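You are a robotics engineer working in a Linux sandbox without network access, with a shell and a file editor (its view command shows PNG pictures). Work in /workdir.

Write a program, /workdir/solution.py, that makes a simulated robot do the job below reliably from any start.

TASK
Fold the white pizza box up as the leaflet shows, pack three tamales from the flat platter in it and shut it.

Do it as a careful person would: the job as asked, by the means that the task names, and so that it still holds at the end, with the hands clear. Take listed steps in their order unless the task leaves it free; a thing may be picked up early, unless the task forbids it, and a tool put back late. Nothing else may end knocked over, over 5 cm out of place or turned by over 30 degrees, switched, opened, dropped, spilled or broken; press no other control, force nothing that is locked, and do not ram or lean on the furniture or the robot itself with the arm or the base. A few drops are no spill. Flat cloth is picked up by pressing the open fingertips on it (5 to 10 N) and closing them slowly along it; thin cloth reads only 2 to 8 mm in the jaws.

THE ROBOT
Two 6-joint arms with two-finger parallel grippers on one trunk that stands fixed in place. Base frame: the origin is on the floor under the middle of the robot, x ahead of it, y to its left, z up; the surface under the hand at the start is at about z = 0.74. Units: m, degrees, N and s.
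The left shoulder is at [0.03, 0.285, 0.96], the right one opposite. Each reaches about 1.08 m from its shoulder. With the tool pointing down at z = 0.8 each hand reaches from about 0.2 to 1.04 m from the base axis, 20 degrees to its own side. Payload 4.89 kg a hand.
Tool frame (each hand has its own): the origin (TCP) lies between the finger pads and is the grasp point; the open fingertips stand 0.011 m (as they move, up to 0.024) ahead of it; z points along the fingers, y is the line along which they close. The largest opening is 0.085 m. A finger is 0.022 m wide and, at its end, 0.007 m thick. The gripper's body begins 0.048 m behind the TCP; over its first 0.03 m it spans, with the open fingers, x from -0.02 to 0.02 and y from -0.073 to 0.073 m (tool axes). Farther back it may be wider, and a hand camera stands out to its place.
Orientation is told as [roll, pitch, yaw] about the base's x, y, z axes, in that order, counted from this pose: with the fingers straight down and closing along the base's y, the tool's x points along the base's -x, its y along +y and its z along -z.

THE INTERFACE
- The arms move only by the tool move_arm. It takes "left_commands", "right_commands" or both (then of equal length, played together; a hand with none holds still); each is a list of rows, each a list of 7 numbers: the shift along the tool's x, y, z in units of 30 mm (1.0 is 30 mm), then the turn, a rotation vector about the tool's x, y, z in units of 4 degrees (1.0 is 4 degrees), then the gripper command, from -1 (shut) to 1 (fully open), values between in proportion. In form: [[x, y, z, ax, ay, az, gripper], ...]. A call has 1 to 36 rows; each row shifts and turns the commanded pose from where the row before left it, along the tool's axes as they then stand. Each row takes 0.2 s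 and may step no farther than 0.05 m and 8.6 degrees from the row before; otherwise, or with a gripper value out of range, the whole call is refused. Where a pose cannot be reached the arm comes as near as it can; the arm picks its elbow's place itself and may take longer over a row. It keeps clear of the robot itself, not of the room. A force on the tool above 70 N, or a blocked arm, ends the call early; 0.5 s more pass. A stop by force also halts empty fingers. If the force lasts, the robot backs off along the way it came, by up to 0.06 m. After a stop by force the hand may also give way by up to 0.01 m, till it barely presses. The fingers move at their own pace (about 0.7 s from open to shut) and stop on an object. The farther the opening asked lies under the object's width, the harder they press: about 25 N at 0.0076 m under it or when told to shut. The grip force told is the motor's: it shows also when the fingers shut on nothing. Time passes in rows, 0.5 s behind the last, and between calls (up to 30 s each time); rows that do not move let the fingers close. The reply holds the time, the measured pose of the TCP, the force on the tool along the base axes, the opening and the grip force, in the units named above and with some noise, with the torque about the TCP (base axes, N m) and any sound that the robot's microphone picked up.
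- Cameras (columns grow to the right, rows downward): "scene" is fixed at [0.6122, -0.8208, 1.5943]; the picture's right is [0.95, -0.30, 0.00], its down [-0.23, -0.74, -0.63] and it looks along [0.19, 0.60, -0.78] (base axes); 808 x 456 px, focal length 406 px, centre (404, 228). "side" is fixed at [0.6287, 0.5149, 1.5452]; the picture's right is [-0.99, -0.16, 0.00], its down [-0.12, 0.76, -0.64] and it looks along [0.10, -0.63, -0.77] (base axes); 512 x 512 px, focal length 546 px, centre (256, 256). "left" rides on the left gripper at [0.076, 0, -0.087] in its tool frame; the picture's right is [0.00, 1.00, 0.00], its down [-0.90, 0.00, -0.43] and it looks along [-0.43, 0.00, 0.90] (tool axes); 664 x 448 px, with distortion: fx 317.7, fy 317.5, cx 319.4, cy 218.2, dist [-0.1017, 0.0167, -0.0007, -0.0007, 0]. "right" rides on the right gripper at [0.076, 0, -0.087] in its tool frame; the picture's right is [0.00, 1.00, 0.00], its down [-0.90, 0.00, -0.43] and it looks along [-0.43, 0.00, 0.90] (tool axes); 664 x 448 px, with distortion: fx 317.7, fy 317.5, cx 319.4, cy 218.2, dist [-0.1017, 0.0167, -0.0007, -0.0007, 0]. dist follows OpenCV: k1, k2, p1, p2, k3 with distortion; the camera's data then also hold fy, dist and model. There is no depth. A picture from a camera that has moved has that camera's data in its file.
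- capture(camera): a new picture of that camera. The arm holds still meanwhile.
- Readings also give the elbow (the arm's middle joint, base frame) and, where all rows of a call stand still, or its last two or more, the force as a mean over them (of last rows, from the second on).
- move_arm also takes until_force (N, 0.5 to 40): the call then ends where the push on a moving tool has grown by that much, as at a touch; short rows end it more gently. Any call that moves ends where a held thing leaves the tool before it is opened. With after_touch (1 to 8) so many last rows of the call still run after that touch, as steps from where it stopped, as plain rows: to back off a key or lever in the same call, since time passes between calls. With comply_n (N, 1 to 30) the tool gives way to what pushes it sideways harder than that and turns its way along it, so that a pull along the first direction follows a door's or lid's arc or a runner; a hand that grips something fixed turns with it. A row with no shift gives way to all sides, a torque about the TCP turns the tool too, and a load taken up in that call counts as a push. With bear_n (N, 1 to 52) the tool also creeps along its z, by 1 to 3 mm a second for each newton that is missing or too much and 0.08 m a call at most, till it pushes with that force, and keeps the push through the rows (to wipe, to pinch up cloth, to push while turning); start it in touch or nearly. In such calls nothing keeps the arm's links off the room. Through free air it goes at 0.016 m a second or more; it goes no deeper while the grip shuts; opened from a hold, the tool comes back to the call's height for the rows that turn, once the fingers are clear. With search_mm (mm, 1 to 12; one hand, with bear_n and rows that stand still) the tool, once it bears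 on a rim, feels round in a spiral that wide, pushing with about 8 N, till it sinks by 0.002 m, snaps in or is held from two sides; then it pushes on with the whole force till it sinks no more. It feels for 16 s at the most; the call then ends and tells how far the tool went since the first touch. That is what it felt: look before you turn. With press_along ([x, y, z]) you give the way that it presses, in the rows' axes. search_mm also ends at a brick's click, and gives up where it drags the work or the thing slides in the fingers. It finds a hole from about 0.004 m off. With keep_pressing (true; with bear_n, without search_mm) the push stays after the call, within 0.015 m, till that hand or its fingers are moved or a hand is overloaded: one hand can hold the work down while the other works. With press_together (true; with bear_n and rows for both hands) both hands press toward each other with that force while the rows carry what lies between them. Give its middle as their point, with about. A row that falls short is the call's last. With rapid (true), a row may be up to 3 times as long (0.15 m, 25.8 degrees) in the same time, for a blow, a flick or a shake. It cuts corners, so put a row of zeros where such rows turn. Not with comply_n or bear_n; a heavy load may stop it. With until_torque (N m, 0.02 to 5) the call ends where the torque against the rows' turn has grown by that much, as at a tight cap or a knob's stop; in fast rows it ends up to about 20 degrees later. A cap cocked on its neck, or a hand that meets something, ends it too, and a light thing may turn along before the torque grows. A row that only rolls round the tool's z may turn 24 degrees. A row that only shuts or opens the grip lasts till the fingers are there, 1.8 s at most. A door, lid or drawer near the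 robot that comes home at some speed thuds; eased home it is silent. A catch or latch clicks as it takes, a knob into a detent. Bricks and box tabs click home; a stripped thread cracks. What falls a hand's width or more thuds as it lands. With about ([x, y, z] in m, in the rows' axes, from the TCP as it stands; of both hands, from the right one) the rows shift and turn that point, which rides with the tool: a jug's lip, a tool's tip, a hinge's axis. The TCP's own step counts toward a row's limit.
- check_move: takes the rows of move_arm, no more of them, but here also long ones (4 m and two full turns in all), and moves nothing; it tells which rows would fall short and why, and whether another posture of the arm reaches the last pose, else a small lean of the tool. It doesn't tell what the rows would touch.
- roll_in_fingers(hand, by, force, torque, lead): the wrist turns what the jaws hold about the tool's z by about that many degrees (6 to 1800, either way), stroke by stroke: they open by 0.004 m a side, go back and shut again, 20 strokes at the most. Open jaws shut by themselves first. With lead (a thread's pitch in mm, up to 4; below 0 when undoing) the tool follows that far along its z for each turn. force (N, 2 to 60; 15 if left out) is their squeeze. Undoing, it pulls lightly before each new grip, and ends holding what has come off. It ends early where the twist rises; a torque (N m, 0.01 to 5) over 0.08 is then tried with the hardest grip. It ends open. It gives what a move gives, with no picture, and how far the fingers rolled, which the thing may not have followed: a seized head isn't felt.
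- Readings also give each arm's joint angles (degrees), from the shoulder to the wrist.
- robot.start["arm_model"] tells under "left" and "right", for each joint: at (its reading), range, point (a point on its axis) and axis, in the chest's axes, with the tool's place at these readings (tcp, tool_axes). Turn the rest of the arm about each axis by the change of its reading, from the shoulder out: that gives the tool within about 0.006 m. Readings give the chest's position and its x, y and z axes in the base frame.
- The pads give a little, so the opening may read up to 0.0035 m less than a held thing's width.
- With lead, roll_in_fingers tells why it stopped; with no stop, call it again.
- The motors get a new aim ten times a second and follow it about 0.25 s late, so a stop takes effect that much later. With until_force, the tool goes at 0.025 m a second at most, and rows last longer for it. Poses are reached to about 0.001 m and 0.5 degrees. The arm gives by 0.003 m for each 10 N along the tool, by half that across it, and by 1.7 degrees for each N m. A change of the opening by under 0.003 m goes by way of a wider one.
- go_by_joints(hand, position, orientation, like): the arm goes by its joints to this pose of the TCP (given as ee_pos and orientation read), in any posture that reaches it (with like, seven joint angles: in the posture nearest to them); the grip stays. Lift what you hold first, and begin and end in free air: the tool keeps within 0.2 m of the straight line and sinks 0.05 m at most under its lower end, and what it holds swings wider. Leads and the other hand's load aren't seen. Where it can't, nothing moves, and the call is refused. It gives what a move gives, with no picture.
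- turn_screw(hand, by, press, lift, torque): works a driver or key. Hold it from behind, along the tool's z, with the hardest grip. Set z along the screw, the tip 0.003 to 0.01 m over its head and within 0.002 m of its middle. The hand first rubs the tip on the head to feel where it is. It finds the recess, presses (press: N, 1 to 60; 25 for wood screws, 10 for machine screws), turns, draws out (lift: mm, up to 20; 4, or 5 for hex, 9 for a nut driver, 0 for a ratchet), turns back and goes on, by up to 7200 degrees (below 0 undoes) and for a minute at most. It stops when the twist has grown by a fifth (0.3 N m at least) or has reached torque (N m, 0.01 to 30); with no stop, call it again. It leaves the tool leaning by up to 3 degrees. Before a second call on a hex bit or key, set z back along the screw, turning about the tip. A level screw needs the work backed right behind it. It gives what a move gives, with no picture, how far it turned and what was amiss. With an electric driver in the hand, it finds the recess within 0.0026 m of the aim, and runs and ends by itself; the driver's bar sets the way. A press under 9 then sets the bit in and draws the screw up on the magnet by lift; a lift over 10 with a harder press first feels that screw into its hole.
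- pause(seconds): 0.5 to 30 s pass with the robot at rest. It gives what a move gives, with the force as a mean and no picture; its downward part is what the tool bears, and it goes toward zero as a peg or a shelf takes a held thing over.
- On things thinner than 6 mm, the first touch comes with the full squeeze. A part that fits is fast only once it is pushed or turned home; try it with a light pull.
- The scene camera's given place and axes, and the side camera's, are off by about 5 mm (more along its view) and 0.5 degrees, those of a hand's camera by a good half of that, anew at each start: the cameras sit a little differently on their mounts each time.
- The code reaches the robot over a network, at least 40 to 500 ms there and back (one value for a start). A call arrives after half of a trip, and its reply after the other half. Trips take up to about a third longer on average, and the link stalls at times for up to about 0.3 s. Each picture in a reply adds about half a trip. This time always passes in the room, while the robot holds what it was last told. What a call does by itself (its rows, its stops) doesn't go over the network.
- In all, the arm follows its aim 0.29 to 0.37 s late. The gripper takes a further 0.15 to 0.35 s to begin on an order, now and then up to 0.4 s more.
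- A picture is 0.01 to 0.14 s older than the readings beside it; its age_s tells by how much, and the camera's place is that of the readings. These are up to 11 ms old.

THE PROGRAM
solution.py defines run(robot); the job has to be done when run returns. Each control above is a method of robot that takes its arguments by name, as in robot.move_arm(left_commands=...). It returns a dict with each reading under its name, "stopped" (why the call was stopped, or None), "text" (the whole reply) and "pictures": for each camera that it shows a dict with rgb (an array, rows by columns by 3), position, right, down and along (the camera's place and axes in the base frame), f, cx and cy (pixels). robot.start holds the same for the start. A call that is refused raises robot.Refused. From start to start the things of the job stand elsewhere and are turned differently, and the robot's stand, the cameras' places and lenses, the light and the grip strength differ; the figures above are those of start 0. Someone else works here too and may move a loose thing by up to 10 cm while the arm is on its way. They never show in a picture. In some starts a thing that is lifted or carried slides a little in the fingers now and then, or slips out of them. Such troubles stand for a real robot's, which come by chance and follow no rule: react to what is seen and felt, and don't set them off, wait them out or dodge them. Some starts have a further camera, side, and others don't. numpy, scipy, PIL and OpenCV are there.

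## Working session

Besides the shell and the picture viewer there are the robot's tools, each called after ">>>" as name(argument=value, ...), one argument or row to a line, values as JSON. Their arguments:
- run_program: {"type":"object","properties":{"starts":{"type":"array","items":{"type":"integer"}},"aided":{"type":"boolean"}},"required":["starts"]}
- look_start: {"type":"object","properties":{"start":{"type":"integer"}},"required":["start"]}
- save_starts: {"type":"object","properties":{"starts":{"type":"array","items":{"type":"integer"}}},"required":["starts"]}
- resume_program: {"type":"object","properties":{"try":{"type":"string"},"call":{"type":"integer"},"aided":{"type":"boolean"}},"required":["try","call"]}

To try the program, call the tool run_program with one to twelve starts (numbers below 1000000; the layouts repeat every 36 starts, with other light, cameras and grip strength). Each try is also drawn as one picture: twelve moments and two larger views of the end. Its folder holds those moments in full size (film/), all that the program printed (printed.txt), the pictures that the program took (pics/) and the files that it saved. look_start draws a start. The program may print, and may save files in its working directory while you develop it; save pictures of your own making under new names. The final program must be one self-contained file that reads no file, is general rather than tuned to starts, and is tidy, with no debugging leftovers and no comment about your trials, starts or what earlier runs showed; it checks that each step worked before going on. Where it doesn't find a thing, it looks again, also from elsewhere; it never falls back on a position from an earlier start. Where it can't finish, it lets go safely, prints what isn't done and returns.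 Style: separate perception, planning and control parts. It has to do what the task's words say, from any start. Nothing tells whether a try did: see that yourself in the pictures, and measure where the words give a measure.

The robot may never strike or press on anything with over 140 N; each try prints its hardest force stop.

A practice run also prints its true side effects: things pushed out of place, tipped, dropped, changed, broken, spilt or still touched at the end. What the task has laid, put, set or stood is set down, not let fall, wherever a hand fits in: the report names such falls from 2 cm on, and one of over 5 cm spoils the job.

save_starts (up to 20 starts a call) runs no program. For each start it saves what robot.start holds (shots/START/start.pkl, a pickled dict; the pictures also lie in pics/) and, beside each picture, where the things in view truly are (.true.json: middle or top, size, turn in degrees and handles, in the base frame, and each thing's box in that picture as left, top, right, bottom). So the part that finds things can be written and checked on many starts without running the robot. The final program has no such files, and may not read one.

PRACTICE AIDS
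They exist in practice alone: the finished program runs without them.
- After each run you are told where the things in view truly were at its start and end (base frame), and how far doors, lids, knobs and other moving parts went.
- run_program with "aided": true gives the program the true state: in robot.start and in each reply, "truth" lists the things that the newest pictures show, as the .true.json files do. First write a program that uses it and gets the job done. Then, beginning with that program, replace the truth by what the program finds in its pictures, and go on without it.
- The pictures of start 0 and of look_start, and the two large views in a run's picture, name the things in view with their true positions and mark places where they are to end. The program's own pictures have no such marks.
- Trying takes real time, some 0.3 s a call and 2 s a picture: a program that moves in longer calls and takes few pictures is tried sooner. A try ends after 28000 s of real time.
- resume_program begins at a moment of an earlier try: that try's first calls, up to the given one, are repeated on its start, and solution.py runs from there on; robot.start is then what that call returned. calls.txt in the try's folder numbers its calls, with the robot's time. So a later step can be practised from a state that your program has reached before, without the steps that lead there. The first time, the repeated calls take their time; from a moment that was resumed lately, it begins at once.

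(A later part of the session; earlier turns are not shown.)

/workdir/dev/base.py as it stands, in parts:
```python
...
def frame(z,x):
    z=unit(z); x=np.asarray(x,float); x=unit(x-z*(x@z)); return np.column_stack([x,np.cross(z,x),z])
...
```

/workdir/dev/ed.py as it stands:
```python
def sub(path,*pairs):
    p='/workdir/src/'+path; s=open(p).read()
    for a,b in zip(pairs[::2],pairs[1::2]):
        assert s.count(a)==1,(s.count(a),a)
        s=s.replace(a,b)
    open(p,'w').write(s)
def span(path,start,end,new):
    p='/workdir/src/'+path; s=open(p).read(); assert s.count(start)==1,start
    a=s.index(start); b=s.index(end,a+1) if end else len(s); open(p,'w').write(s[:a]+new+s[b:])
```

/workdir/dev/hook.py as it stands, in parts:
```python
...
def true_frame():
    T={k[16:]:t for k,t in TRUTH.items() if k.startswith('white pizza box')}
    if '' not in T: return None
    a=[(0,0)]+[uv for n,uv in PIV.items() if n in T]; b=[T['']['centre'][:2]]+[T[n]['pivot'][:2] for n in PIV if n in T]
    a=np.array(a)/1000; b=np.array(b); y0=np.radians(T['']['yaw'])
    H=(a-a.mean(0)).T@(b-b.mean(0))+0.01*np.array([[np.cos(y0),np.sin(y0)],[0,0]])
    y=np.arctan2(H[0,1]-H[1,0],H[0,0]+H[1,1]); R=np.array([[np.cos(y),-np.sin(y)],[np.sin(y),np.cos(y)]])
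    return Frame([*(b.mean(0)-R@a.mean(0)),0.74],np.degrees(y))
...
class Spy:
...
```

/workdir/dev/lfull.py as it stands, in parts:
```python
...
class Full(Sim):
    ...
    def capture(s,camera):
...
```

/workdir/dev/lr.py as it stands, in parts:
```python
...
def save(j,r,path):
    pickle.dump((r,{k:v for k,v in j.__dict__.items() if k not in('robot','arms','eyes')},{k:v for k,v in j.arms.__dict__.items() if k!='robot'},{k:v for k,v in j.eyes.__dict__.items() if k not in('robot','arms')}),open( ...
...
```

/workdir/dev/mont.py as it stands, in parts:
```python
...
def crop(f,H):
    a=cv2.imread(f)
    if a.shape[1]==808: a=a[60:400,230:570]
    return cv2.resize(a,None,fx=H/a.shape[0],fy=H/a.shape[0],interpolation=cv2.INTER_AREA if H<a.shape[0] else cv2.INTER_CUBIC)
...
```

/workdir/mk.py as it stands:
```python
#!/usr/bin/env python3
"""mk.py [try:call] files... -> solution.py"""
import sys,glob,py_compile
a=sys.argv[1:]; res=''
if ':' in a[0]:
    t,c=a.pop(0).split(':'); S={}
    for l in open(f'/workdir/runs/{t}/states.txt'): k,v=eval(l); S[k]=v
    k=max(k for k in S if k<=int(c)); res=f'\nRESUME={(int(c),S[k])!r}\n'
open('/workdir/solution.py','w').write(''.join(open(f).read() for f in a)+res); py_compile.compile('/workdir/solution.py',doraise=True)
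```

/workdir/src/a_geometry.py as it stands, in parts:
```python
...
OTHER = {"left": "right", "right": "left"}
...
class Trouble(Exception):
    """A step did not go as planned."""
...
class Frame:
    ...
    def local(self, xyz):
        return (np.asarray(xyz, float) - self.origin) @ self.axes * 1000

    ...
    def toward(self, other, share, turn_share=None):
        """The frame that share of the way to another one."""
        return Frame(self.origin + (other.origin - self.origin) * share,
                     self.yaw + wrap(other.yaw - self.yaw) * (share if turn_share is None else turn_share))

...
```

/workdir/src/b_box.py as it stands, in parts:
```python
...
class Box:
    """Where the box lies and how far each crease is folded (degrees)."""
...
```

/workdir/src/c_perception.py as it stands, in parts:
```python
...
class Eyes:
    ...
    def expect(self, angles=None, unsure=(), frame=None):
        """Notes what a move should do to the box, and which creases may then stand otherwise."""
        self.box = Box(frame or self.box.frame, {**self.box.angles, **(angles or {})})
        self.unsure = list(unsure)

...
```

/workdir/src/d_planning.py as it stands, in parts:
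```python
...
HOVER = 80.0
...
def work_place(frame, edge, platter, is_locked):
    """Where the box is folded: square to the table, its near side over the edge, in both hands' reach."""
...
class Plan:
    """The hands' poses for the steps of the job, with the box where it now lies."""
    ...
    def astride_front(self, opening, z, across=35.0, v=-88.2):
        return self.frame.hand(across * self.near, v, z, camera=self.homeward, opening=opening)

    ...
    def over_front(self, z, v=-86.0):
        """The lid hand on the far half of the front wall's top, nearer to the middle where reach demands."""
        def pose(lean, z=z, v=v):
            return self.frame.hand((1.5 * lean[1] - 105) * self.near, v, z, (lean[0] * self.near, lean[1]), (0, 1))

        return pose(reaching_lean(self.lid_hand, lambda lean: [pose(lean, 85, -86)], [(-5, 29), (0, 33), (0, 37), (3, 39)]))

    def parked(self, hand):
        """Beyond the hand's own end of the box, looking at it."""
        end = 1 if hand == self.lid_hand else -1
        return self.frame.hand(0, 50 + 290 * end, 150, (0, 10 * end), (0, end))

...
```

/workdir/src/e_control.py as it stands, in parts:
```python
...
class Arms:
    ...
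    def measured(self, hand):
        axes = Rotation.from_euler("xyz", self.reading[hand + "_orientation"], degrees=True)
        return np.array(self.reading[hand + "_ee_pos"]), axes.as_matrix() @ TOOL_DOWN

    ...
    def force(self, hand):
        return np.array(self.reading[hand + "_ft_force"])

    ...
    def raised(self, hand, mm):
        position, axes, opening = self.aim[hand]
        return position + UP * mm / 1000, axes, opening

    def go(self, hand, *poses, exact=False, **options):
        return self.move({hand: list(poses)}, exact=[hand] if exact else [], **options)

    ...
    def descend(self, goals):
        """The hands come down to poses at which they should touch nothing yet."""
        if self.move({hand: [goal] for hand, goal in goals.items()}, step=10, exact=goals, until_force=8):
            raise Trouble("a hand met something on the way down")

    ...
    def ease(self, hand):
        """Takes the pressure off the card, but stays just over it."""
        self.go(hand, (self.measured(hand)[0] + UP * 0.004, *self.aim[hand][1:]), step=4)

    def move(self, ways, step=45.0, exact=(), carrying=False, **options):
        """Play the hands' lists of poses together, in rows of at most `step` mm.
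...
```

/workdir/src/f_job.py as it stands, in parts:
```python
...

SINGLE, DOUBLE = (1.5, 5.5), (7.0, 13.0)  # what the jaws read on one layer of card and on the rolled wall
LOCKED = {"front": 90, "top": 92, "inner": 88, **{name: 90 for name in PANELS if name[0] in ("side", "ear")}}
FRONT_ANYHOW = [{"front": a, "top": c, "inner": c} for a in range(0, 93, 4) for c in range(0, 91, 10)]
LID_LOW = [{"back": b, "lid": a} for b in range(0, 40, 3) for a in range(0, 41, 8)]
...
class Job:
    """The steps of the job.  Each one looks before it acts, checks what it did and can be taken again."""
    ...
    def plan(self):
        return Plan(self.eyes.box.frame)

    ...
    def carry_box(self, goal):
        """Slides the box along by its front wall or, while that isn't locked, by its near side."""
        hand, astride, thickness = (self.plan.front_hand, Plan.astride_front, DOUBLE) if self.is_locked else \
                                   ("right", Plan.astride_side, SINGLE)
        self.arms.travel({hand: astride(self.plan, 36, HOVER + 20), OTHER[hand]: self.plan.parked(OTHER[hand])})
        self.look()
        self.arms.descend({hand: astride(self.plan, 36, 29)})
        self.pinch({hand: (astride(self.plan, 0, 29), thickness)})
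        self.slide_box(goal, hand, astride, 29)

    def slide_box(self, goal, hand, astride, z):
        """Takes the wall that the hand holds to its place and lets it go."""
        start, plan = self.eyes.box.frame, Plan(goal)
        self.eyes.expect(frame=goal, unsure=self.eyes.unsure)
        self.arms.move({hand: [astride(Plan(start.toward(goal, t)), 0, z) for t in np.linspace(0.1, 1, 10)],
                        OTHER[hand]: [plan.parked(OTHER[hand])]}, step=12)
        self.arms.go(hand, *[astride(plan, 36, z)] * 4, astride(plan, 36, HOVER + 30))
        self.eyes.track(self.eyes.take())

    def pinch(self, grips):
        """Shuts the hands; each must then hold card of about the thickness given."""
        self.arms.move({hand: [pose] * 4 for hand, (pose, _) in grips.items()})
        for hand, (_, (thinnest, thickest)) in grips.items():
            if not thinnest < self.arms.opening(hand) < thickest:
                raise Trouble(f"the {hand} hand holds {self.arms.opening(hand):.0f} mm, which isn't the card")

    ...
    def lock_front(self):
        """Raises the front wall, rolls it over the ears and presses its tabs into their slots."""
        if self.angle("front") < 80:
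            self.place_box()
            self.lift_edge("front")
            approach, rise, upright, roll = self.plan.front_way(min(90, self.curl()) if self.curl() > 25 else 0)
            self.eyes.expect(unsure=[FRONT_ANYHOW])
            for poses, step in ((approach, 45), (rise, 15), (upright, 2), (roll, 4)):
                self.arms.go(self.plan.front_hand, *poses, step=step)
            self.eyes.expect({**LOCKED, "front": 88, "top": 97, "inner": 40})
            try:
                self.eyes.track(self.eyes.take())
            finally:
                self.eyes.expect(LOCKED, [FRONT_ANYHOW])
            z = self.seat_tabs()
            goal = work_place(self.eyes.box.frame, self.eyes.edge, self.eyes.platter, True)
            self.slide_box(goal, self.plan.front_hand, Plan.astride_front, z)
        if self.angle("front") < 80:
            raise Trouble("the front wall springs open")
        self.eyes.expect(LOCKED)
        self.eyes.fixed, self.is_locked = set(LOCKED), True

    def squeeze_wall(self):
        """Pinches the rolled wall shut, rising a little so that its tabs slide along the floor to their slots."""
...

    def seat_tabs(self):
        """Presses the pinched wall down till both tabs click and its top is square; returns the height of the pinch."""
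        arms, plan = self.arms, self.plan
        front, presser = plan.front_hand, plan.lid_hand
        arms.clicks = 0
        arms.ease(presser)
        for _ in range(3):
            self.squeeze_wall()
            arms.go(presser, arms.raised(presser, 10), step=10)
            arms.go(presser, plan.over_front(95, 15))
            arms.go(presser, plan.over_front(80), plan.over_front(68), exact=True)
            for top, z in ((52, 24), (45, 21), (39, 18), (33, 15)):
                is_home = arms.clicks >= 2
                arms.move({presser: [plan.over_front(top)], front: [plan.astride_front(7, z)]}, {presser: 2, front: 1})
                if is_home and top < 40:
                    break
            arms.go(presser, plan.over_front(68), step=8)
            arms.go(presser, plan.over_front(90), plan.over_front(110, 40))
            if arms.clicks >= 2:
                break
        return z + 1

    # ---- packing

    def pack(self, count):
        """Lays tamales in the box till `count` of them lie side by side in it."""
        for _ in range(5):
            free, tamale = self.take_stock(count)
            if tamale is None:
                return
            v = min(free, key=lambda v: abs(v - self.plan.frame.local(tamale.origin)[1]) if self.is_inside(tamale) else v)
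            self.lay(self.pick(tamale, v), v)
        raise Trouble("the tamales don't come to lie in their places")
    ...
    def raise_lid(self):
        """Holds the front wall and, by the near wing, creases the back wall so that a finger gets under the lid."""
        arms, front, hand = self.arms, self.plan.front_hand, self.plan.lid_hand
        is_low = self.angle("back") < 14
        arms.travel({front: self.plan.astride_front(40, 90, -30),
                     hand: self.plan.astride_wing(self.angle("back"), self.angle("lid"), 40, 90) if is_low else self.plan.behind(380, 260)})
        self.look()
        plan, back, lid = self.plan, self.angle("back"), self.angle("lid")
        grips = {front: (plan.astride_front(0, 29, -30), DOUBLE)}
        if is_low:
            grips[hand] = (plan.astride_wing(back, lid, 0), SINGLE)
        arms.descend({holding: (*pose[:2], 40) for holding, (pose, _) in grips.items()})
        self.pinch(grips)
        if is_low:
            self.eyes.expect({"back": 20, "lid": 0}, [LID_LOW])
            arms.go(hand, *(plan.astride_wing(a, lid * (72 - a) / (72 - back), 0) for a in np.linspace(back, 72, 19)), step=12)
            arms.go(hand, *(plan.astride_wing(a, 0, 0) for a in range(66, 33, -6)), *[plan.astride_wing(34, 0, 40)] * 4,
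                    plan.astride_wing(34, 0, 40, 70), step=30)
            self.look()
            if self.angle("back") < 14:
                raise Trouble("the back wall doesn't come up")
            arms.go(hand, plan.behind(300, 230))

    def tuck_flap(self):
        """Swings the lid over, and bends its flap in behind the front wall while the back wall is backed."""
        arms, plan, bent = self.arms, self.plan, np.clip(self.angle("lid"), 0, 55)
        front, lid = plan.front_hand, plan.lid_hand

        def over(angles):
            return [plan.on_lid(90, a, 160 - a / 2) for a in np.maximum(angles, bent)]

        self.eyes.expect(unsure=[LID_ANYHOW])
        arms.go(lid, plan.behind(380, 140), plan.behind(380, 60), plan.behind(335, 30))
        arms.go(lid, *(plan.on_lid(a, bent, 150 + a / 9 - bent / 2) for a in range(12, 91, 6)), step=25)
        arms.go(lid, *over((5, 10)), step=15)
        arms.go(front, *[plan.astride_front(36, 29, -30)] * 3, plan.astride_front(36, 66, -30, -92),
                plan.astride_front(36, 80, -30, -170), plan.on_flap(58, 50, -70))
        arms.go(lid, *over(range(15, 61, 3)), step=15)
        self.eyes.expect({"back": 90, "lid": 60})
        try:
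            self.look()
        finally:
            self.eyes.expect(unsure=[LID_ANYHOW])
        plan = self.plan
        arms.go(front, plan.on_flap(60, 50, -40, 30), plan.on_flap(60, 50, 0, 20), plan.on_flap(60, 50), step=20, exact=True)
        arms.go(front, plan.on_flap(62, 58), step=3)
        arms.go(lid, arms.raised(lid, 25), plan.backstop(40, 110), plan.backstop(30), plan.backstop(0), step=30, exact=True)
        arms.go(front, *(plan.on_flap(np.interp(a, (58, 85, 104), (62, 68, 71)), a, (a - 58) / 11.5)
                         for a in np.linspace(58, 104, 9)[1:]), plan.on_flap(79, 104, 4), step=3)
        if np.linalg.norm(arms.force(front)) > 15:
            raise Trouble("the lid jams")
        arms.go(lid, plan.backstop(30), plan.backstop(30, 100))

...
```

```bash
cd /workdir; ls runs/034_start1378/pics | grep png | tail -24 | tr '\n' ' '; echo; grep -n capture runs/034_start1378/calls.txt | tail -14 | cut -c1-100; cat > dev/endm.py <<'E'
import sys,glob,re
from PIL import Image,ImageDraw
runs=sorted(glob.glob(f'runs/{sys.argv[1]}_start*'),key=lambda s:int(s.split('start')[1]))
W,H=300,260
out=Image.new('RGB',(W*6,H*((len(runs)*2+5)//6)))
for i,r in enumerate(runs):
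    R=sorted(glob.glob(r+'/pics/*_right.png'))
    for j,p in enumerate((R[-5],R[-1])):
        im=Image.open(p).convert('RGB')
        im=im.crop((60,0,580,448)).resize((W,H),Image.LANCZOS); ImageDraw.Draw(im).text((4,4),r.split('start')[1]+' '+p[-13:-4],fill=(255,255,0))
        k=2*i+j; out.paste(im,(k%6*W,k//6*H))
out.save('/tmp/endm.png')
E
python3 dev/endm.py 034
```

```text
271_left.png 273_left.png 279_left.png 280_right.png 288_left.png 289_right.png 292_left.png 293_right.png 295_left.png 296_right.png 298_left.png 300_left.png 306_left.png 307_right.png 315_left.png 316_right.png 318_left.png 319_right.png 325_left.png 326_right.png 334_left.png 335_right.png 349_left.png 350_right.png 
255:255 515.0 s capture
257:257 518.0 s capture
262:262 529.0 s capture
263:263 529.1 s capture
271:271 546.0 s capture
272:272 546.2 s capture
274:274 554.0 s capture
275:275 554.1 s capture
280:280 570.1 s capture
281:281 570.3 s capture
288:288 589.5 s capture
289:289 589.7 s capture
302:302 621.9 s capture
303:303 622.1 s capture
```

View /tmp/endm.png

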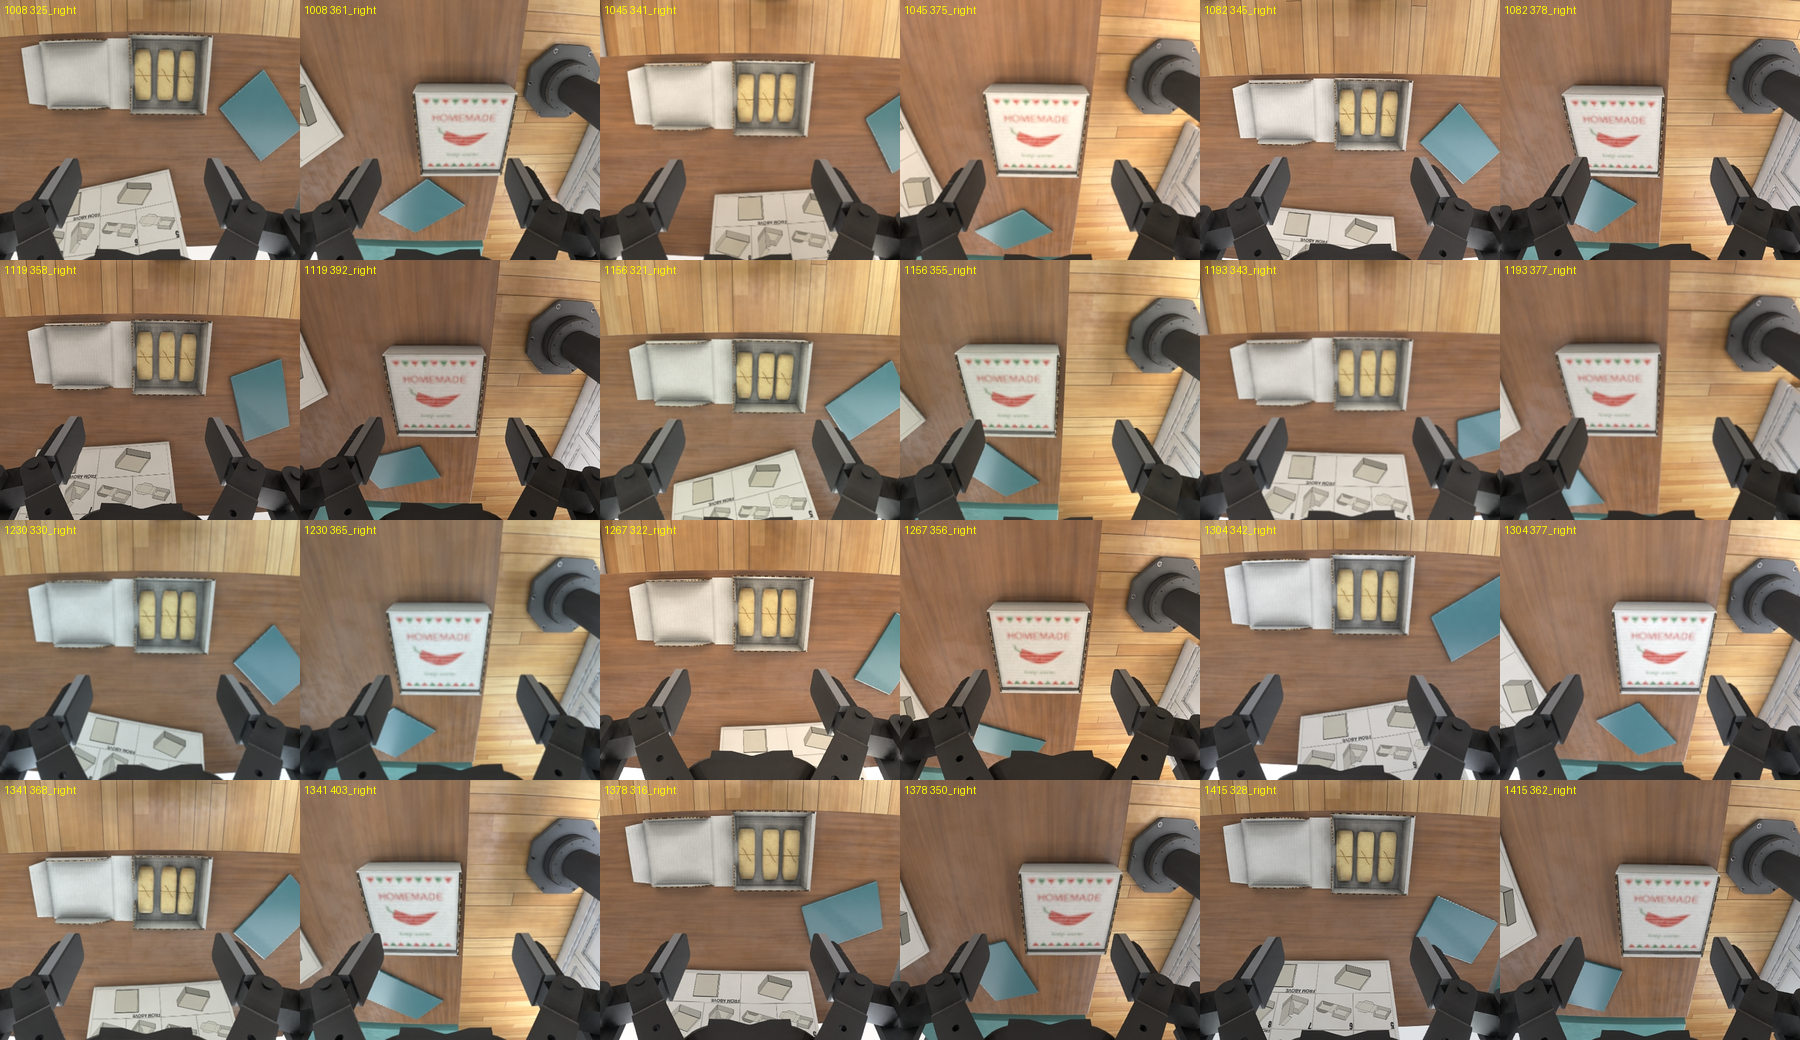

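```bash
cd /workdir; python3 - <<'E'
import glob,re
for r in sorted(glob.glob('runs/03[123]_start*')):
    last=None; seq=[]
    for l in open(r+'/moves.txt'):
        m=re.search(r'top=(-?\d+)',l)
        if m and m[1]!=last and int(m[1])>60: seq.append(l.split()[0]+':'+m[1]); last=m[1]
    print(r[5:],' '.join(seq[-7:]))
E
```

```text
031_start10 #145:86 #146:80 #147:71 #149:70 #150:71 #151:80 #152:82
031_start117 #183:79 #184:83 #185:93 #186:94 #189:93 #327:92 #328:91
031_start12 #168:74 #169:70 #174:69 #175:83 #176:90 #180:89 #314:88
031_start155 #157:73 #160:72 #161:70 #168:69 #170:71 #174:80 #175:82
031_start40 #151:71 #153:77 #154:82 #155:90 #156:91 #159:89 #298:88
031_start6 #143:81 #144:90 #148:89 #159:88 #273:89 #281:88 #282:87
031_start79 #151:81 #152:89 #153:90 #156:89 #284:90 #285:89 #292:88
031_start8 #157:97 #161:80 #162:74 #163:69 #165:71 #168:80 #169:83
032_start193 #136:74 #137:81 #138:85 #139:86 #142:85 #272:86 #273:85
032_start230 #145:76 #146:71 #147:70 #149:71 #150:73 #151:80 #152:84
032_start267 #144:72 #145:71 #149:72 #151:85 #152:95 #156:93 #293:92
032_start305 #147:70 #150:69 #153:91 #154:95 #158:94 #170:93 #298:92
032_start342 #149:71 #152:72 #153:75 #154:90 #155:95 #159:93 #295:92
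032_start379 #141:72 #146:73 #147:77 #148:85 #149:87 #152:86 #289:85
032_start416 #140:70 #144:72 #145:73 #146:89 #147:94 #151:93 #288:91
032_start453 #156:85 #157:92 #158:93 #161:92 #207:91 #289:92 #298:90
032_start490 #157:71 #162:79 #163:82 #164:90 #165:91 #168:89 #305:88
032_start527 #156:81 #157:71 #162:72 #163:73 #164:80 #165:81 #166:82
032_start564 #140:82 #141:75 #145:77 #146:81 #147:90 #151:89 #291:88
032_start601 #155:76 #156:81 #157:93 #158:94 #161:93 #293:92 #300:91
033_start638 #139:72 #140:75 #141:81 #142:84 #143:85 #286:84 #298:85
033_start675 #141:81 #142:71 #147:72 #148:73 #149:75 #150:81 #151:82
033_start712 #149:78 #150:83 #151:90 #152:91 #155:89 #286:90 #294:88
033_start750 #163:70 #171:71 #176:80 #177:86 #178:95 #182:93 #324:92
033_start787 #153:73 #154:70 #159:71 #160:92 #161:95 #165:93 #308:92
033_start824 #151:70 #153:71 #158:72 #159:80 #160:84 #161:85 #164:84
033_start861 #147:76 #148:71 #153:77 #154:81 #155:91 #159:90 #332:89
033_start898 #154:69 #156:70 #159:71 #162:81 #163:90 #167:89 #305:88
033_start935 #158:71 #161:72 #162:74 #163:80 #164:86 #165:87 #168:86
033_start938 #159:74 #160:71 #165:72 #166:75 #167:94 #171:93 #310:92
033_start965 #144:71 #150:72 #151:73 #152:81 #153:85 #154:87 #157:85
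033_start972 #144:75 #145:81 #146:91 #147:92 #150:90 #293:89 #299:88
```

```bash
cd /workdir; for x in "031_start10 147 157" "033_start675 146 156" "032_start527 161 170" "031_start8 164 174" "033_start750 174 183" "033_start787 157 166" "033_start898 159 168"; do set -- $x; echo $1; awk -v a=$2 -v b=$3 '{n=substr($1,2)+0} n>=a&&n<=b' runs/$1/moves.txt | sed -E 's/\[\(.*//; s/(S[+-]|E[+-][+-]|W[+-]|flap)=-?[0-9]+ ?//g' | cut -c1-170; grep -i click runs/$1/log.txt | cut -c1-120; done
```

```text
031_start10
#147 325s L[628, -83, 789] F[0, 0, 0] o13.6 R[661, -199, 772] F[0, 1, 0] o0.2 662,-169,179 inner=102 top=71 front=89 back=2 
#148 326s L[628, -83, 788] F[0, 0, 1] o13.2 R[662, -198, 781] F[0, 0, 0] o0.2 662,-169,179 inner=104 top=71 front=90 back=2 
#149 327s L[628, -83, 788] F[0, 0, 1] o12.3 R[724, -200, 856] F[-1, 0, 0] o0.2 662,-170,179 inner=105 top=70 front=90 back=2 
#150 330s L[628, -83, 788] F[0, 0, -1] o8.9 R[727, -98, 828] F[-1, -1, 1] o0.2 662,-172,179 inner=109 top=71 front=90 
#151 333s L[627, -83, 787] F[-1, 1, -3] o9.6 R[727, -99, 818] F[0, -2, 10] o0.2 661,-172,179 inner=100 top=80 front=90 
#152 335s L[627, -83, 785] F[-3, 1, -1] o9.6 R[728, -100, 817] F[-5, -3, 22] o0.2 661,-172,180 inner=99 top=82 front=90 
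#153 337s L[627, -83, 785] F[0, 0, 1] o9.6 R[727, -98, 829] F[-1, 0, 0] o0.2 661,-172,180 top=82 inner=98 front=90 
#154 338s L[627, -84, 785] F[1, 1, 0] o9.6 R[725, -224, 873] F[-1, -2, 1] o0.2 661,-172,179 top=82 inner=98 front=90 
#155 343s L[626, 9, 786] F[0, 0, 1] o9.6 R[661, -424, 913] F[0, -1, -1] o0.2 661,-79,-180 top=82 inner=98 front=90 
#156 345s L[624, 7, 874] F[-1, 1, 1] o36.5 R[661, -424, 913] F[0, 0, 0] o0.2 662,-79,180 top=82 inner=97 front=90 
#151 333s {'heard': 'click, click'}
033_start675
#146 299s L[683, -80, 788] F[0, 0, 0] o9.1 R[781, -94, 828] F[0, 0, 0] o0.0 719,-168,180 top=71 inner=109 front=90 
#147 301s L[683, -80, 787] F[0, 0, -6] o9.1 R[783, -96, 818] F[-1, -2, 12] o0.0 718,-168,-180 top=72 inner=108 front=90 
#148 303s L[682, -79, 786] F[1, 1, -2] o9.1 R[782, -96, 817] F[-4, -2, 20] o0.0 719,-168,-180 top=73 inner=108 front=90 
#149 304s L[682, -80, 785] F[-2, 2, 0] o9.7 R[783, -97, 816] F[-8, -4, 31] o0.0 719,-168,-180 top=75 inner=105 front=90 
#150 306s L[682, -80, 783] F[-1, 2, 3] o9.7 R[783, -97, 815] F[-12, -5, 42] o0.0 720,-168,-179 top=81 inner=99 front=90 
#151 308s L[683, -81, 783] F[-1, 1, 4] o9.7 R[783, -95, 830] F[0, 1, 0] o0.0 721,-169,-180 top=82 inner=98 front=90 
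#152 309s L[683, -81, 783] F[-1, 2, 6] o9.7 R[784, -224, 870] F[0, 0, -1] o0.0 721,-169,-180 top=82 inner=98 front=90 
#153 314s L[682, 8, 783] F[0, 0, 4] o9.7 R[717, -425, 913] F[-1, 1, 1] o0.0 718,-81,-180 top=82 inner=98 front=90 
#154 316s L[682, 7, 873] F[0, 0, 0] o36.4 R[717, -425, 913] F[1, 0, 1] o0.0 718,-80,-180 top=82 inner=97 front=90 
#150 306s {'heard': 'click, click'}
032_start527
#161 313s L[631, -81, 789] F[1, 0, 0] o9.2 R[729, -97, 829] F[0, 0, 0] o0.1 666,-169,180 top=71 inner=109 front=90 
#162 315s L[631, -81, 787] F[1, 1, -5] o9.2 R[730, -96, 819] F[1, 1, 10] o0.1 665,-169,180 top=72 inner=108 front=90 
#163 316s L[630, -81, 786] F[-3, 1, -4] o9.2 R[730, -96, 818] F[-4, -2, 25] o0.1 665,-169,180 top=73 inner=107 front=90 
#164 318s L[630, -81, 784] F[0, 0, -2] o9.2 R[730, -97, 816] F[-8, -1, 35] o0.1 665,-169,180 top=80 inner=100 front=90 
#165 319s L[630, -81, 783] F[2, 3, 4] o9.9 R[731, -97, 816] F[-14, -5, 46] o0.1 666,-170,-180 top=81 inner=99 front=90 
#166 321s L[631, -81, 783] F[-1, 2, 3] o9.9 R[730, -97, 829] F[0, 0, 0] o0.1 666,-170,-180 top=82 inner=98 front=90 
#167 322s L[631, -82, 783] F[-1, 2, 4] o9.9 R[728, -223, 873] F[0, 0, 0] o0.1 666,-170,-180 top=82 inner=98 front=90 
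#168 327s L[629, 9, 783] F[1, -2, 4] o9.9 R[665, -425, 917] F[0, 0, 0] o0.1 665,-80,180 top=82 inner=98 front=90 
#169 329s L[630, 8, 873] F[0, 0, 0] o36.6 R[665, -425, 916] F[-1, 0, 0] o0.1 665,-79,180 top=82 inner=97 front=90 
#164 318s {'heard': 'click, click'}
031_start8
#164 347s L[629, -78, 789] F[0, 0, -2] o9.9 R[662, -191, 784] F[0, 0, 0] o0.1 663,-166,180 inner=109 top=69 front=90 
#165 348s L[629, -78, 789] F[-1, 0, 0] o9.3 R[726, -192, 855] F[0, 1, -1] o0.1 663,-167,180 inner=109 top=71 front=90 
#166 351s L[629, -78, 789] F[1, 0, 0] o9.3 R[726, -91, 830] F[0, 0, 0] o0.1 663,-167,180 inner=109 top=71 front=90 
#167 352s L[629, -78, 789] F[1, 0, -1] o9.3 R[726, -92, 828] F[0, 0, -1] o0.1 663,-167,180 inner=109 top=71 front=90 
#168 355s L[628, -78, 788] F[1, 1, -2] o9.5 R[727, -93, 818] F[-1, -1, 12] o0.1 662,-167,-180 top=80 inner=100 front=90 
#169 356s L[628, -77, 786] F[-1, 1, -2] o9.5 R[727, -94, 817] F[-6, -4, 23] o0.1 661,-166,180 top=83 inner=98 front=90 
#170 358s L[629, -78, 786] F[0, 0, -1] o9.5 R[726, -94, 828] F[-1, 0, 0] o0.1 662,-166,180 top=83 inner=97 front=90 
#171 360s L[629, -78, 786] F[0, 0, -1] o9.5 R[727, -220, 870] F[0, 0, 0] o0.1 662,-166,180 top=83 inner=97 front=90 
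#172 365s L[628, 8, 787] F[0, 0, -1] o9.5 R[663, -423, 916] F[1, 0, 0] o0.1 661,-80,180 top=83 inner=97 front=90 
#173 367s L[625, 8, 875] F[0, 0, 0] o36.4 R[663, -423, 915] F[0, 0, 0] o0.1 662,-80,180 top=83 inner=96 front=90 
#168 355s {'heard': 'click, click'}
033_start750
#174 377s L[639, -86, 790] F[-1, 0, 0] o9.0 R[738, -100, 830] F[0, 0, 1] o0.1 674,-174,180 top=71 inner=109 front=90 
#175 379s L[639, -86, 790] F[0, -1, 1] o9.0 R[738, -98, 828] F[0, 0, 0] o0.1 674,-174,180 top=71 inner=109 front=90 
#176 381s L[639, -85, 790] F[0, 0, -1] o9.6 R[739, -99, 818] F[-3, -1, 12] o0.1 674,-174,180 top=80 inner=100 front=90 
#177 383s L[639, -85, 787] F[2, 1, 0] o9.6 R[738, -100, 816] F[-8, -2, 25] o0.1 674,-174,-180 top=86 inner=94 front=90 
#178 384s L[639, -85, 787] F[2, 1, 5] o9.6 R[738, -100, 815] F[-7, -2, 34] o0.1 674,-174,-180 top=95 front=90 inner=86 
#179 386s L[639, -85, 787] F[0, 1, 5] o9.6 R[738, -99, 828] F[0, 0, 0] o0.1 674,-174,-180 top=95 front=90 inner=86 
#180 387s L[639, -85, 786] F[0, 2, 5] o9.6 R[737, -225, 870] F[0, 0, 0] o0.1 674,-174,-180 top=95 front=90 inner=86 
#181 392s L[634, 2, 786] F[-1, 0, 5] o9.6 R[670, -429, 914] F[0, -1, 0] o0.1 670,-87,-180 top=95 front=90 inner=86 
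#182 394s L[634, 2, 874] F[1, 0, -1] o36.3 R[670, -430, 914] F[1, 0, -1] o0.1 670,-86,-180 top=93 front=90 inner=86 
#176 381s {'heard': 'click, click'}
033_start787
#157 342s L[630, -79, 790] F[0, 0, 0] o9.5 R[728, -95, 830] F[0, 0, 0] o0.0 664,-168,179 top=70 inner=110 front=90 
#158 344s L[629, -78, 788] F[0, 1, -3] o9.5 R[729, -95, 818] F[-1, -1, 10] o0.0 662,-167,179 top=70 inner=110 front=90 
#159 346s L[629, -78, 788] F[3, 1, -2] o9.5 R[728, -96, 818] F[-5, -2, 25] o0.0 663,-168,179 top=71 inner=109 front=90 
#160 348s L[629, -78, 786] F[1, 0, 3] o9.4 R[729, -96, 815] F[-5, -4, 30] o0.0 663,-167,179 top=92 front=90 inner=89 
#161 350s L[629, -78, 785] F[-1, 2, 8] o9.4 R[729, -96, 814] F[-11, -4, 43] o0.0 663,-167,179 top=95 front=90 inner=86 
#162 352s L[629, -78, 785] F[-3, 3, 9] o9.4 R[726, -96, 829] F[1, -1, 0] o0.0 663,-167,179 top=95 front=90 inner=86 
#163 354s L[629, -78, 785] F[-1, 1, 9] o9.4 R[723, -220, 870] F[0, 0, 0] o0.0 663,-167,179 top=95 front=90 inner=86 
#164 358s L[628, 10, 785] F[0, 1, 6] o9.4 R[665, -424, 914] F[0, 0, 1] o0.0 664,-79,180 top=95 front=90 inner=86 
#165 361s L[628, 9, 872] F[0, -1, 0] o36.4 R[665, -424, 914] F[1, 0, 1] o0.0 664,-79,180 top=93 front=90 inner=86 
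#160 348s {'heard': 'click, click'}
033_start898
#159 321s L[631, -132, 787] F[-1, 0, 0] o8.9 R[731, -146, 830] F[0, 1, 0] o0.0 663,-221,179 top=71 inner=110 front=90 
#160 322s L[631, -132, 787] F[0, 0, 0] o8.9 R[730, -147, 829] F[0, 0, 0] o0.0 663,-221,179 top=71 inner=110 front=90 
#161 325s L[631, -132, 787] F[2, 0, 0] o8.9 R[730, -147, 819] F[-3, 0, 12] o0.0 663,-221,179 top=71 inner=109 front=90 
#162 326s L[631, -131, 786] F[2, 1, 0] o9.7 R[730, -147, 817] F[-6, -2, 24] o0.0 663,-221,179 top=81 inner=100 front=90 
#163 328s L[631, -132, 786] F[2, 1, 5] o9.7 R[730, -148, 816] F[-10, -2, 33] o0.0 663,-221,179 top=90 inner=91 front=90 
#164 329s L[631, -132, 786] F[-1, 1, 5] o9.7 R[729, -146, 828] F[0, 0, 0] o0.0 663,-221,179 top=90 inner=90 front=90 
#165 331s L[631, -132, 786] F[-1, 3, 6] o9.7 R[729, -273, 872] F[0, 0, -1] o0.0 663,-221,179 top=90 inner=90 front=90 
#166 336s L[628, 4, 786] F[0, -1, 4] o9.7 R[664, -425, 913] F[0, 0, 0] o0.0 662,-84,179 top=90 inner=90 front=90 
#167 338s L[628, 8, 873] F[0, 0, 0] o35.8 R[664, -425, 913] F[-1, 0, 0] o0.0 662,-83,180 top=89 inner=90 front=90 
#162 326s {'heard': 'click, click'}
```

```bash
cd /workdir; sed -n 149,153p runs/033_start675/calls.txt | cut -c1-120; cat > dev/x1.py <<'E'

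SAVE=False
def run(robot):
    for t in robot.start.get('truth',[]): TRUTH[t['name']]=t
    robot=Spy(robot); job=Job(robot); arms=job.arms
    robot.capture(camera='left'); robot.capture(camera='right')
    job.eyes.box=Box(true_frame(),LOCKED); plan=job.plan; front,presser=plan.front_hand,plan.lid_hand
    arms.aim[front]=(*arms.aim[front][:2],7); arms.aim[presser]=(*arms.aim[presser][:2],0)
    def show(w):
        T={k[16:]:t['now'] for k,t in TRUTH.items() if 'now' in t}
        print(w,'top',T.get('wall top'),'in',T.get('inner wall'),'fr',T.get('front wall'),'S',T.get('right side'),T.get('left side'),'Fp',arms.force(presser).round().tolist(),'Ff',arms.force(front).round().tolist(),'P',plan.frame.local(arms.measured(presser)[0]).round(1).tolist())
    def press(v,w):
        arms.go(presser,plan.over_front(68,v),step=4,exact=True)
        for z in (52,45,39,33):
            arms.go(presser,plan.over_front(z,v),step=2); show(f'{w} {z}')
        arms.go(presser,plan.over_front(68,v),step=8); show(w+' up')
    show('start')
    EXP(arms,plan,front,presser,press,show)
def EXP(arms,plan,front,presser,press,show):
    arms.go(front,*[plan.astride_front(15,22)]*4,step=3); show('opened')
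    press(-86,'open')
    press(-82,'open v-82')
    press(-90,'open v-90')
E
./mk.py src/*.py dev/hook.py dev/x1.py
```

```text
149 304.4 s move_arm
150 305.7 s move_arm
151 307.5 s move_arm
152 309.1 s move_arm
153 313.7 s move_arm
```

>>> resume_program(
  try="033_start675",
  call=151,
  aided=true,
)

```text
start 675: the program ran to its end; ended at 341 s after 22 calls; force stops 0; side effects: none; picture: runs/035_start675/film.png
truly, at the start (base frame, m): white pizza box middle [0.771, -0.14, 0.741], turned -180.0 degrees; tamale middle [0.808, 0.215, 0.759], turned 32.0 degrees; white pizza box inside top [0.771, -0.142, 0.743], turned -180.0 degrees; tamale middle [0.767, 0.277, 0.759], turned 38.0 degrees; tamale middle [0.85, 0.152, 0.759], turned 37.0 degrees; white pizza box right back ear middle [0.659, -0.258, 0.741], turned to 0.0 degrees (shut 90.0, open 0.0); white pizza box right side middle [0.658, -0.141, 0.741], turned to 0.0 degrees (shut 90.0, open 0.0); white pizza box back wall middle [0.772, -0.258, 0.741], turned to -0.0 degrees (shut 90.0, open 0.0); white pizza box right lid wing middle [0.67, -0.376, 0.741], turned to 0.0 degrees (shut 90.0, open 0.0); white pizza box lid middle [0.772, -0.371, 0.741], turned to 0.0 degrees (shut 90.0, open 0.0); flat platter middle [0.808, 0.215, 0.744], turned 34.0 degrees; white pizza box left back ear middle [0.885, -0.257, 0.741], turned to 0.0 degrees (shut 90.0, open 0.0); white pizza box right front ear middle [0.657, -0.023, 0.741], turned to -0.0 degrees (shut 90.0, open 0.0); white pizza box left lid wing middle [0.875, -0.374, 0.741], turned to 0.0 degrees (shut 90.0, open 0.0); white pizza box lid flap middle [0.773, -0.48, 0.741], turned to 0.0 degrees (shut 90.0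, open 0.0); white pizza box left side middle [0.884, -0.139, 0.741], turned to 0.0 degrees (shut 90.0, open 0.0)
truly, at the end (base frame, m): white pizza box middle [0.722, -0.166, 0.742], turned -178.0 degrees; tamale middle [0.808, 0.215, 0.759], turned 32.0 degrees; white pizza box inside top [0.722, -0.168, 0.743], turned -178.0 degrees; tamale middle [0.767, 0.277, 0.759], turned 38.0 degrees; tamale middle [0.85, 0.152, 0.759], turned 37.0 degrees; white pizza box right front ear middle [0.662, -0.079, 0.768], turned to 89.6 degrees (shut 90.0, open 0.0); white pizza box wall top middle [0.719, -0.078, 0.794], turned to 95.0 degrees (shut 90.0, open 0.0); white pizza box inner wall middle [0.719, -0.081, 0.768], turned to 84.2 degrees (shut 90.0, open 0.0); white pizza box front wall middle [0.719, -0.074, 0.768], turned to 89.5 degrees (shut 90.0, open 0.0); white pizza box left front ear middle [0.776, -0.076, 0.768], turned to 89.6 degrees (shut 90.0, open 0.0); white pizza box left side middle [0.808, -0.163, 0.768], turned to 89.8 degrees (shut 90.0, open 0.0); white pizza box right side middle [0.635, -0.169, 0.768], turned to 89.8 degrees (shut 90.0, open 0.0); white pizza box left back ear middle [0.782, -0.251, 0.768], turned to 92.0 degrees (shut 90.0, open 0.0); white pizza box right back ear middle [0.667, -0.255, 0.768], turned to 91.5 degrees (shut 90.0, open 0.0); white pizza box back wall middle [0.725, -0.284, 0.742], turned to -0.1 degrees (shut 90.0, open 0.0); flat platter middle [0.808, 0.215, 0.744], turned 34.0 degrees
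truly, parts that move: white pizza box right back ear turns from 90 (shut) to 0 (open) degrees: 0 at the start, -54.6 to 159.5 on the way, 91.5 at the end; white pizza box right side turns from 90 (shut) to 0 (open) degrees: 0 at the start, 0 to 153.7 on the way, 89.8 at the end; white pizza box back wall turns from 90 (shut) to 0 (open) degrees: -0 at the start, -1.2 to 1.9 on the way, -0.1 at the end; white pizza box right lid wing turns from 90 (shut) to 0 (open) degrees: 0 at the start, 0 to 0.7 on the way, 0.6 at the end; white pizza box lid turns from 90 (shut) to 0 (open) degrees: 0 at the start, -0.2 to 0.4 on the way, 0.1 at the end; white pizza box left back ear turns from 90 (shut) to 0 (open) degrees: 0 at the start, -26.6 to 158.9 on the way, 92 at the end; white pizza box right front ear turns from 90 (shut) to 0 (open) degrees: -0 at the start, -54.6 to 158.6 on the way, 89.6 at the end; white pizza box left lid wing turns from 90 (shut) to 0 (open) degrees: 0 at the start, 0 to 0.4 on the way, 0.3 at the end
start top 80.7 in 99.8 fr 89.7 S 89.3 88.8 Fp [-0.0, -1.0, 0.0] Ff [0.0, 1.0, 2.0] P [-61.8, -74.8, 89.4]
opened top 80.5 in 98.6 fr 89.5 S 89.3 88.8 Fp [0.0, -0.0, 0.0] Ff [0.0, 0.0, 0.0] P [-62.0, -74.7, 89.5]
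open 52 top 80.6 in 98.6 fr 89.5 S 89.3 88.8 Fp [-2.0, 1.0, 12.0] Ff [-1.0, 0.0, -0.0] P [-63.8, -74.0, 77.0]
open 45 top 90.1 in 89.2 fr 89.5 S 89.3 89.2 Fp [-6.0, -3.0, 21.0] Ff [0.0, 1.0, 1.0] P [-64.1, -74.0, 75.4]
open 39 top 92.1 in 87.1 fr 89.5 S 89.4 89.4 Fp [-6.0, -3.0, 31.0] Ff [0.0, -0.0, -0.0] P [-65.4, -72.5, 74.2]
open 33 top 95.1 in 84.2 fr 89.5 S 89.8 89.8 Fp [-5.0, -2.0, 41.0] Ff [-0.0, 0.0, 0.0] P [-65.3, -71.9, 73.3]
open up top 95.0 in 84.2 fr 89.5 S 89.8 89.8 Fp [0.0, -1.0, 0.0] Ff [-1.0, -0.0, -0.0] P [-63.4, -73.7, 88.4]
open v-82 52 top 95.0 in 84.2 fr 89.5 S 89.8 89.8 Fp [1.0, -0.0, 0.0] Ff [0.0, 0.0, 0.0] P [-63.4, -69.5, 73.3]
open v-82 45 top 95.0 in 84.2 fr 89.5 S 89.8 89.8 Fp [-2.0, -0.0, 10.0] Ff [0.0, 0.0, 0.0] P [-64.5, -68.0, 71.2]
open v-82 39 top 95.0 in 84.2 fr 89.5 S 89.8 89.8 Fp [-4.0, -1.0, 21.0] Ff [0.0, -0.0, -0.0] P [-64.6, -68.3, 70.8]
open v-82 33 top 95.0 in 84.2 fr 89.5 S 89.8 89.8 Fp [-6.0, -4.0, 29.0] Ff [-1.0, 0.0, -0.0] P [-65.2, -67.6, 68.4]
open v-82 up top 94.9 in 84.4 fr 89.5 S 89.8 89.8 Fp [-0.0, 0.0, 0.0] Ff [0.0, 1.0, -1.0] P [-64.2, -69.2, 88.6]
open v-90 52 top 94.8 in 84.4 fr 89.5 S 89.8 89.8 Fp [-2.0, -0.0, 6.0] Ff [0.0, -0.0, 0.0] P [-63.8, -78.0, 76.0]
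open v-90 45 top 94.8 in 84.4 fr 89.5 S 89.8 89.8 Fp [-3.0, -2.0, 21.0] Ff [1.0, 0.0, 1.0] P [-63.9, -77.9, 75.5]
open v-90 39 top 95.0 in 84.2 fr 89.5 S 89.8 89.8 Fp [-6.0, -2.0, 33.0] Ff [0.0, 0.0, -0.0] P [-64.0, -77.9, 75.2]
open v-90 33 top 95.2 in 84.1 fr 89.5 S 89.8 89.8 Fp [-8.0, -3.0, 43.0] Ff [1.0, 1.0, -1.0] P [-64.6, -77.3, 74.1]
open v-90 up top 95.0 in 84.2 fr 89.5 S 89.8 89.8 Fp [-0.0, -0.0, 1.0] Ff [1.0, 0.0, 1.0] P [-63.3, -77.9, 88.2]
```

```bash
cd /workdir; python3 - <<'E'
exec(open('/workdir/dev/ed.py').read())
span('f_job.py','    def seat_tabs(self):','    # ---- packing','''    def seat_tabs(self):
        """Presses the pinched wall down till both tabs click."""
        arms, plan = self.arms, self.plan
        front, presser = plan.front_hand, plan.lid_hand
        arms.clicks = 0
        arms.ease(presser)
        for _ in range(3):
            self.squeeze_wall()
            arms.go(presser, arms.raised(presser, 10), step=10)
            arms.go(presser, plan.over_front(95, 15))
            arms.go(presser, plan.over_front(80), plan.over_front(68), exact=True)
            for top, z in ((52, 24), (45, 21), (39, 18), (33, 15)):
                arms.move({presser: [plan.over_front(top)], front: [plan.astride_front(7, z)]}, {presser: 2, front: 1})
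                if arms.clicks >= 2:
                    return
            self.leave_wall()
        raise Trouble("the tabs don't click home")

    def level_wall(self):
        """Presses the wall's top level, with the pinch eased so that the card in it can settle."""
        arms, plan = self.arms, self.plan
        arms.go(plan.lid_hand, plan.over_front(64), step=6)
        arms.go(plan.front_hand, *[plan.astride_front(15, 22)] * 4, plan.astride_front(15, WALL_GRIP), step=3)
        arms.go(plan.lid_hand, plan.over_front(42), step=2)
        self.leave_wall()

    def leave_wall(self):
        arms, plan = self.arms, self.plan
        arms.go(plan.lid_hand, plan.over_front(68), step=8)
        arms.go(plan.lid_hand, plan.over_front(90), plan.over_front(110, 40))

''')
sub('f_job.py',
'''            z = self.seat_tabs()
            goal = work_place(self.eyes.box.frame, self.eyes.edge, self.eyes.platter, True)
            self.slide_box(goal, self.plan.front_hand, Plan.astride_front, z)
''','''            self.seat_tabs()
            self.level_wall()
            goal = work_place(self.eyes.box.frame, self.eyes.edge, self.eyes.platter, True)
            self.slide_box(goal, self.plan.front_hand, Plan.astride_front, DOUBLE)
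''',
'''        self.arms.descend({hand: astride(self.plan, 36, 29)})
        self.pinch({hand: (astride(self.plan, 0, 29), thickness)})
        self.slide_box(goal, hand, astride, 29)

    def slide_box(self, goal, hand, astride, z):
        """Takes the wall that the hand holds to its place and lets it go."""
        start, plan = self.eyes.box.frame, Plan(goal)
        self.eyes.expect(frame=goal, unsure=self.eyes.unsure)
        self.arms.move({hand: [astride(Plan(start.toward(goal, t)), 0, z) for t in np.linspace(0.1, 1, 10)],
                        OTHER[hand]: [plan.parked(OTHER[hand])]}, step=12)
        self.arms.go(hand, *[astride(plan, 36, z)] * 4, astride(plan, 36, HOVER + 30))
''','''        self.arms.descend({hand: astride(self.plan, 36, WALL_GRIP)})
        self.slide_box(goal, hand, astride, thickness)

    def slide_box(self, goal, hand, astride, thickness):
        """Pinches the wall that the hand stands astride of, takes it to its place and lets it go."""
        start, plan = self.eyes.box.frame, Plan(goal)
        self.pinch({hand: (astride(self.plan, 0, WALL_GRIP), thickness)})
        self.eyes.expect(frame=goal, unsure=self.eyes.unsure)
        self.arms.move({hand: [astride(Plan(start.toward(goal, t)), 0, WALL_GRIP) for t in np.linspace(0.1, 1, 10)],
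                        OTHER[hand]: [plan.parked(OTHER[hand])]}, step=12)
        self.arms.go(hand, *[astride(plan, 36, WALL_GRIP)] * 4, astride(plan, 36, HOVER + 30))
''',
'''SINGLE, DOUBLE = (1.5, 5.5), (7.0, 13.0)  # what the jaws read on one layer of card and on the rolled wall
''','''SINGLE, DOUBLE = (1.5, 5.5), (7.0, 13.0)  # what the jaws read on one layer of card and on the rolled wall
WALL_GRIP = 29.0  # how far over the table the fingertips hold a wall
''',
'''grips = {front: (plan.astride_front(0, 29, -30), DOUBLE)}''','''grips = {front: (plan.astride_front(0, WALL_GRIP, -30), DOUBLE)}''',
'''*[plan.astride_front(36, 29, -30)] * 3''','''*[plan.astride_front(36, WALL_GRIP, -30)] * 3''')
E
grep -n "29" src/f_job.py; cat lrun.sh; ./lrun.sh 5 >/dev/null 2>&1; tail -12 /tmp/l5.txt | cut -c1-200
```

```text
6:WALL_GRIP = 29.0  # how far over the table the fingertips hold a wall
#!/bin/bash
export OMP_NUM_THREADS=1 OPENBLAS_NUM_THREADS=1
printf '%s\n' "$@" | xargs -P2 -I{} sh -c 'python3 /workdir/dev/lr.py {} > /tmp/l{}.txt 2>&1'
for n in "$@"; do echo "-- $n"; grep -hE "TROUBLE|FAILED|END|Error|^\{" /tmp/l$n.txt | cut -c1-250; done
#253 421s look 764,-79,-180 err[-0.5, 0.1, -0.2] n188 s0.87 d0.6 
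#256 427s {'stopped': 'force changed as was asked'}
#262 434s look 764,-79,-180 err[-0.5, 0.1, -0.2] n285 s0.75 d0.5 
#262 434s tamales 760,-34,0[0, 2, 0] 762,-134,-0[0, -3, 1] 762,-85,-0[-1, -1, 1]
#262 434s == shutting the box
#265 437s look 764,-79,-180 err[-0.3, -0.1, -0.2] n160 s0.74 d0.5 
#272 452s look 764,-79,-179 err[0.0, -0.1, 0.3] n160 s0.75 d0.6 back=18(20) lid=-0(-2)
#280 468s look 764,-79,-180 err[0.2, 0.3, -0.2] n128 s0.96 d0.8 
#294 498s look 763,-86,-180 err[-0.0, -0.2, 0.1] n238 s0.83 d0.5 back=87(88) lid=92(94)
#296 501s END 763,-86,-180 S+=90 S-=90 E++=89 E+-=90 E-+=89 E--=90 front=90 top=90 inner=90 back=88 lid=94 W+=94 W-=93 flap=84
{('left_backb', 'inner wall0'): 5.1} {'left': 11, 'right': 15}
185.04450368881226
```

```bash
cd /workdir; ./mk.py src/*.py dev/hook.py
```

```text
(no output)
```

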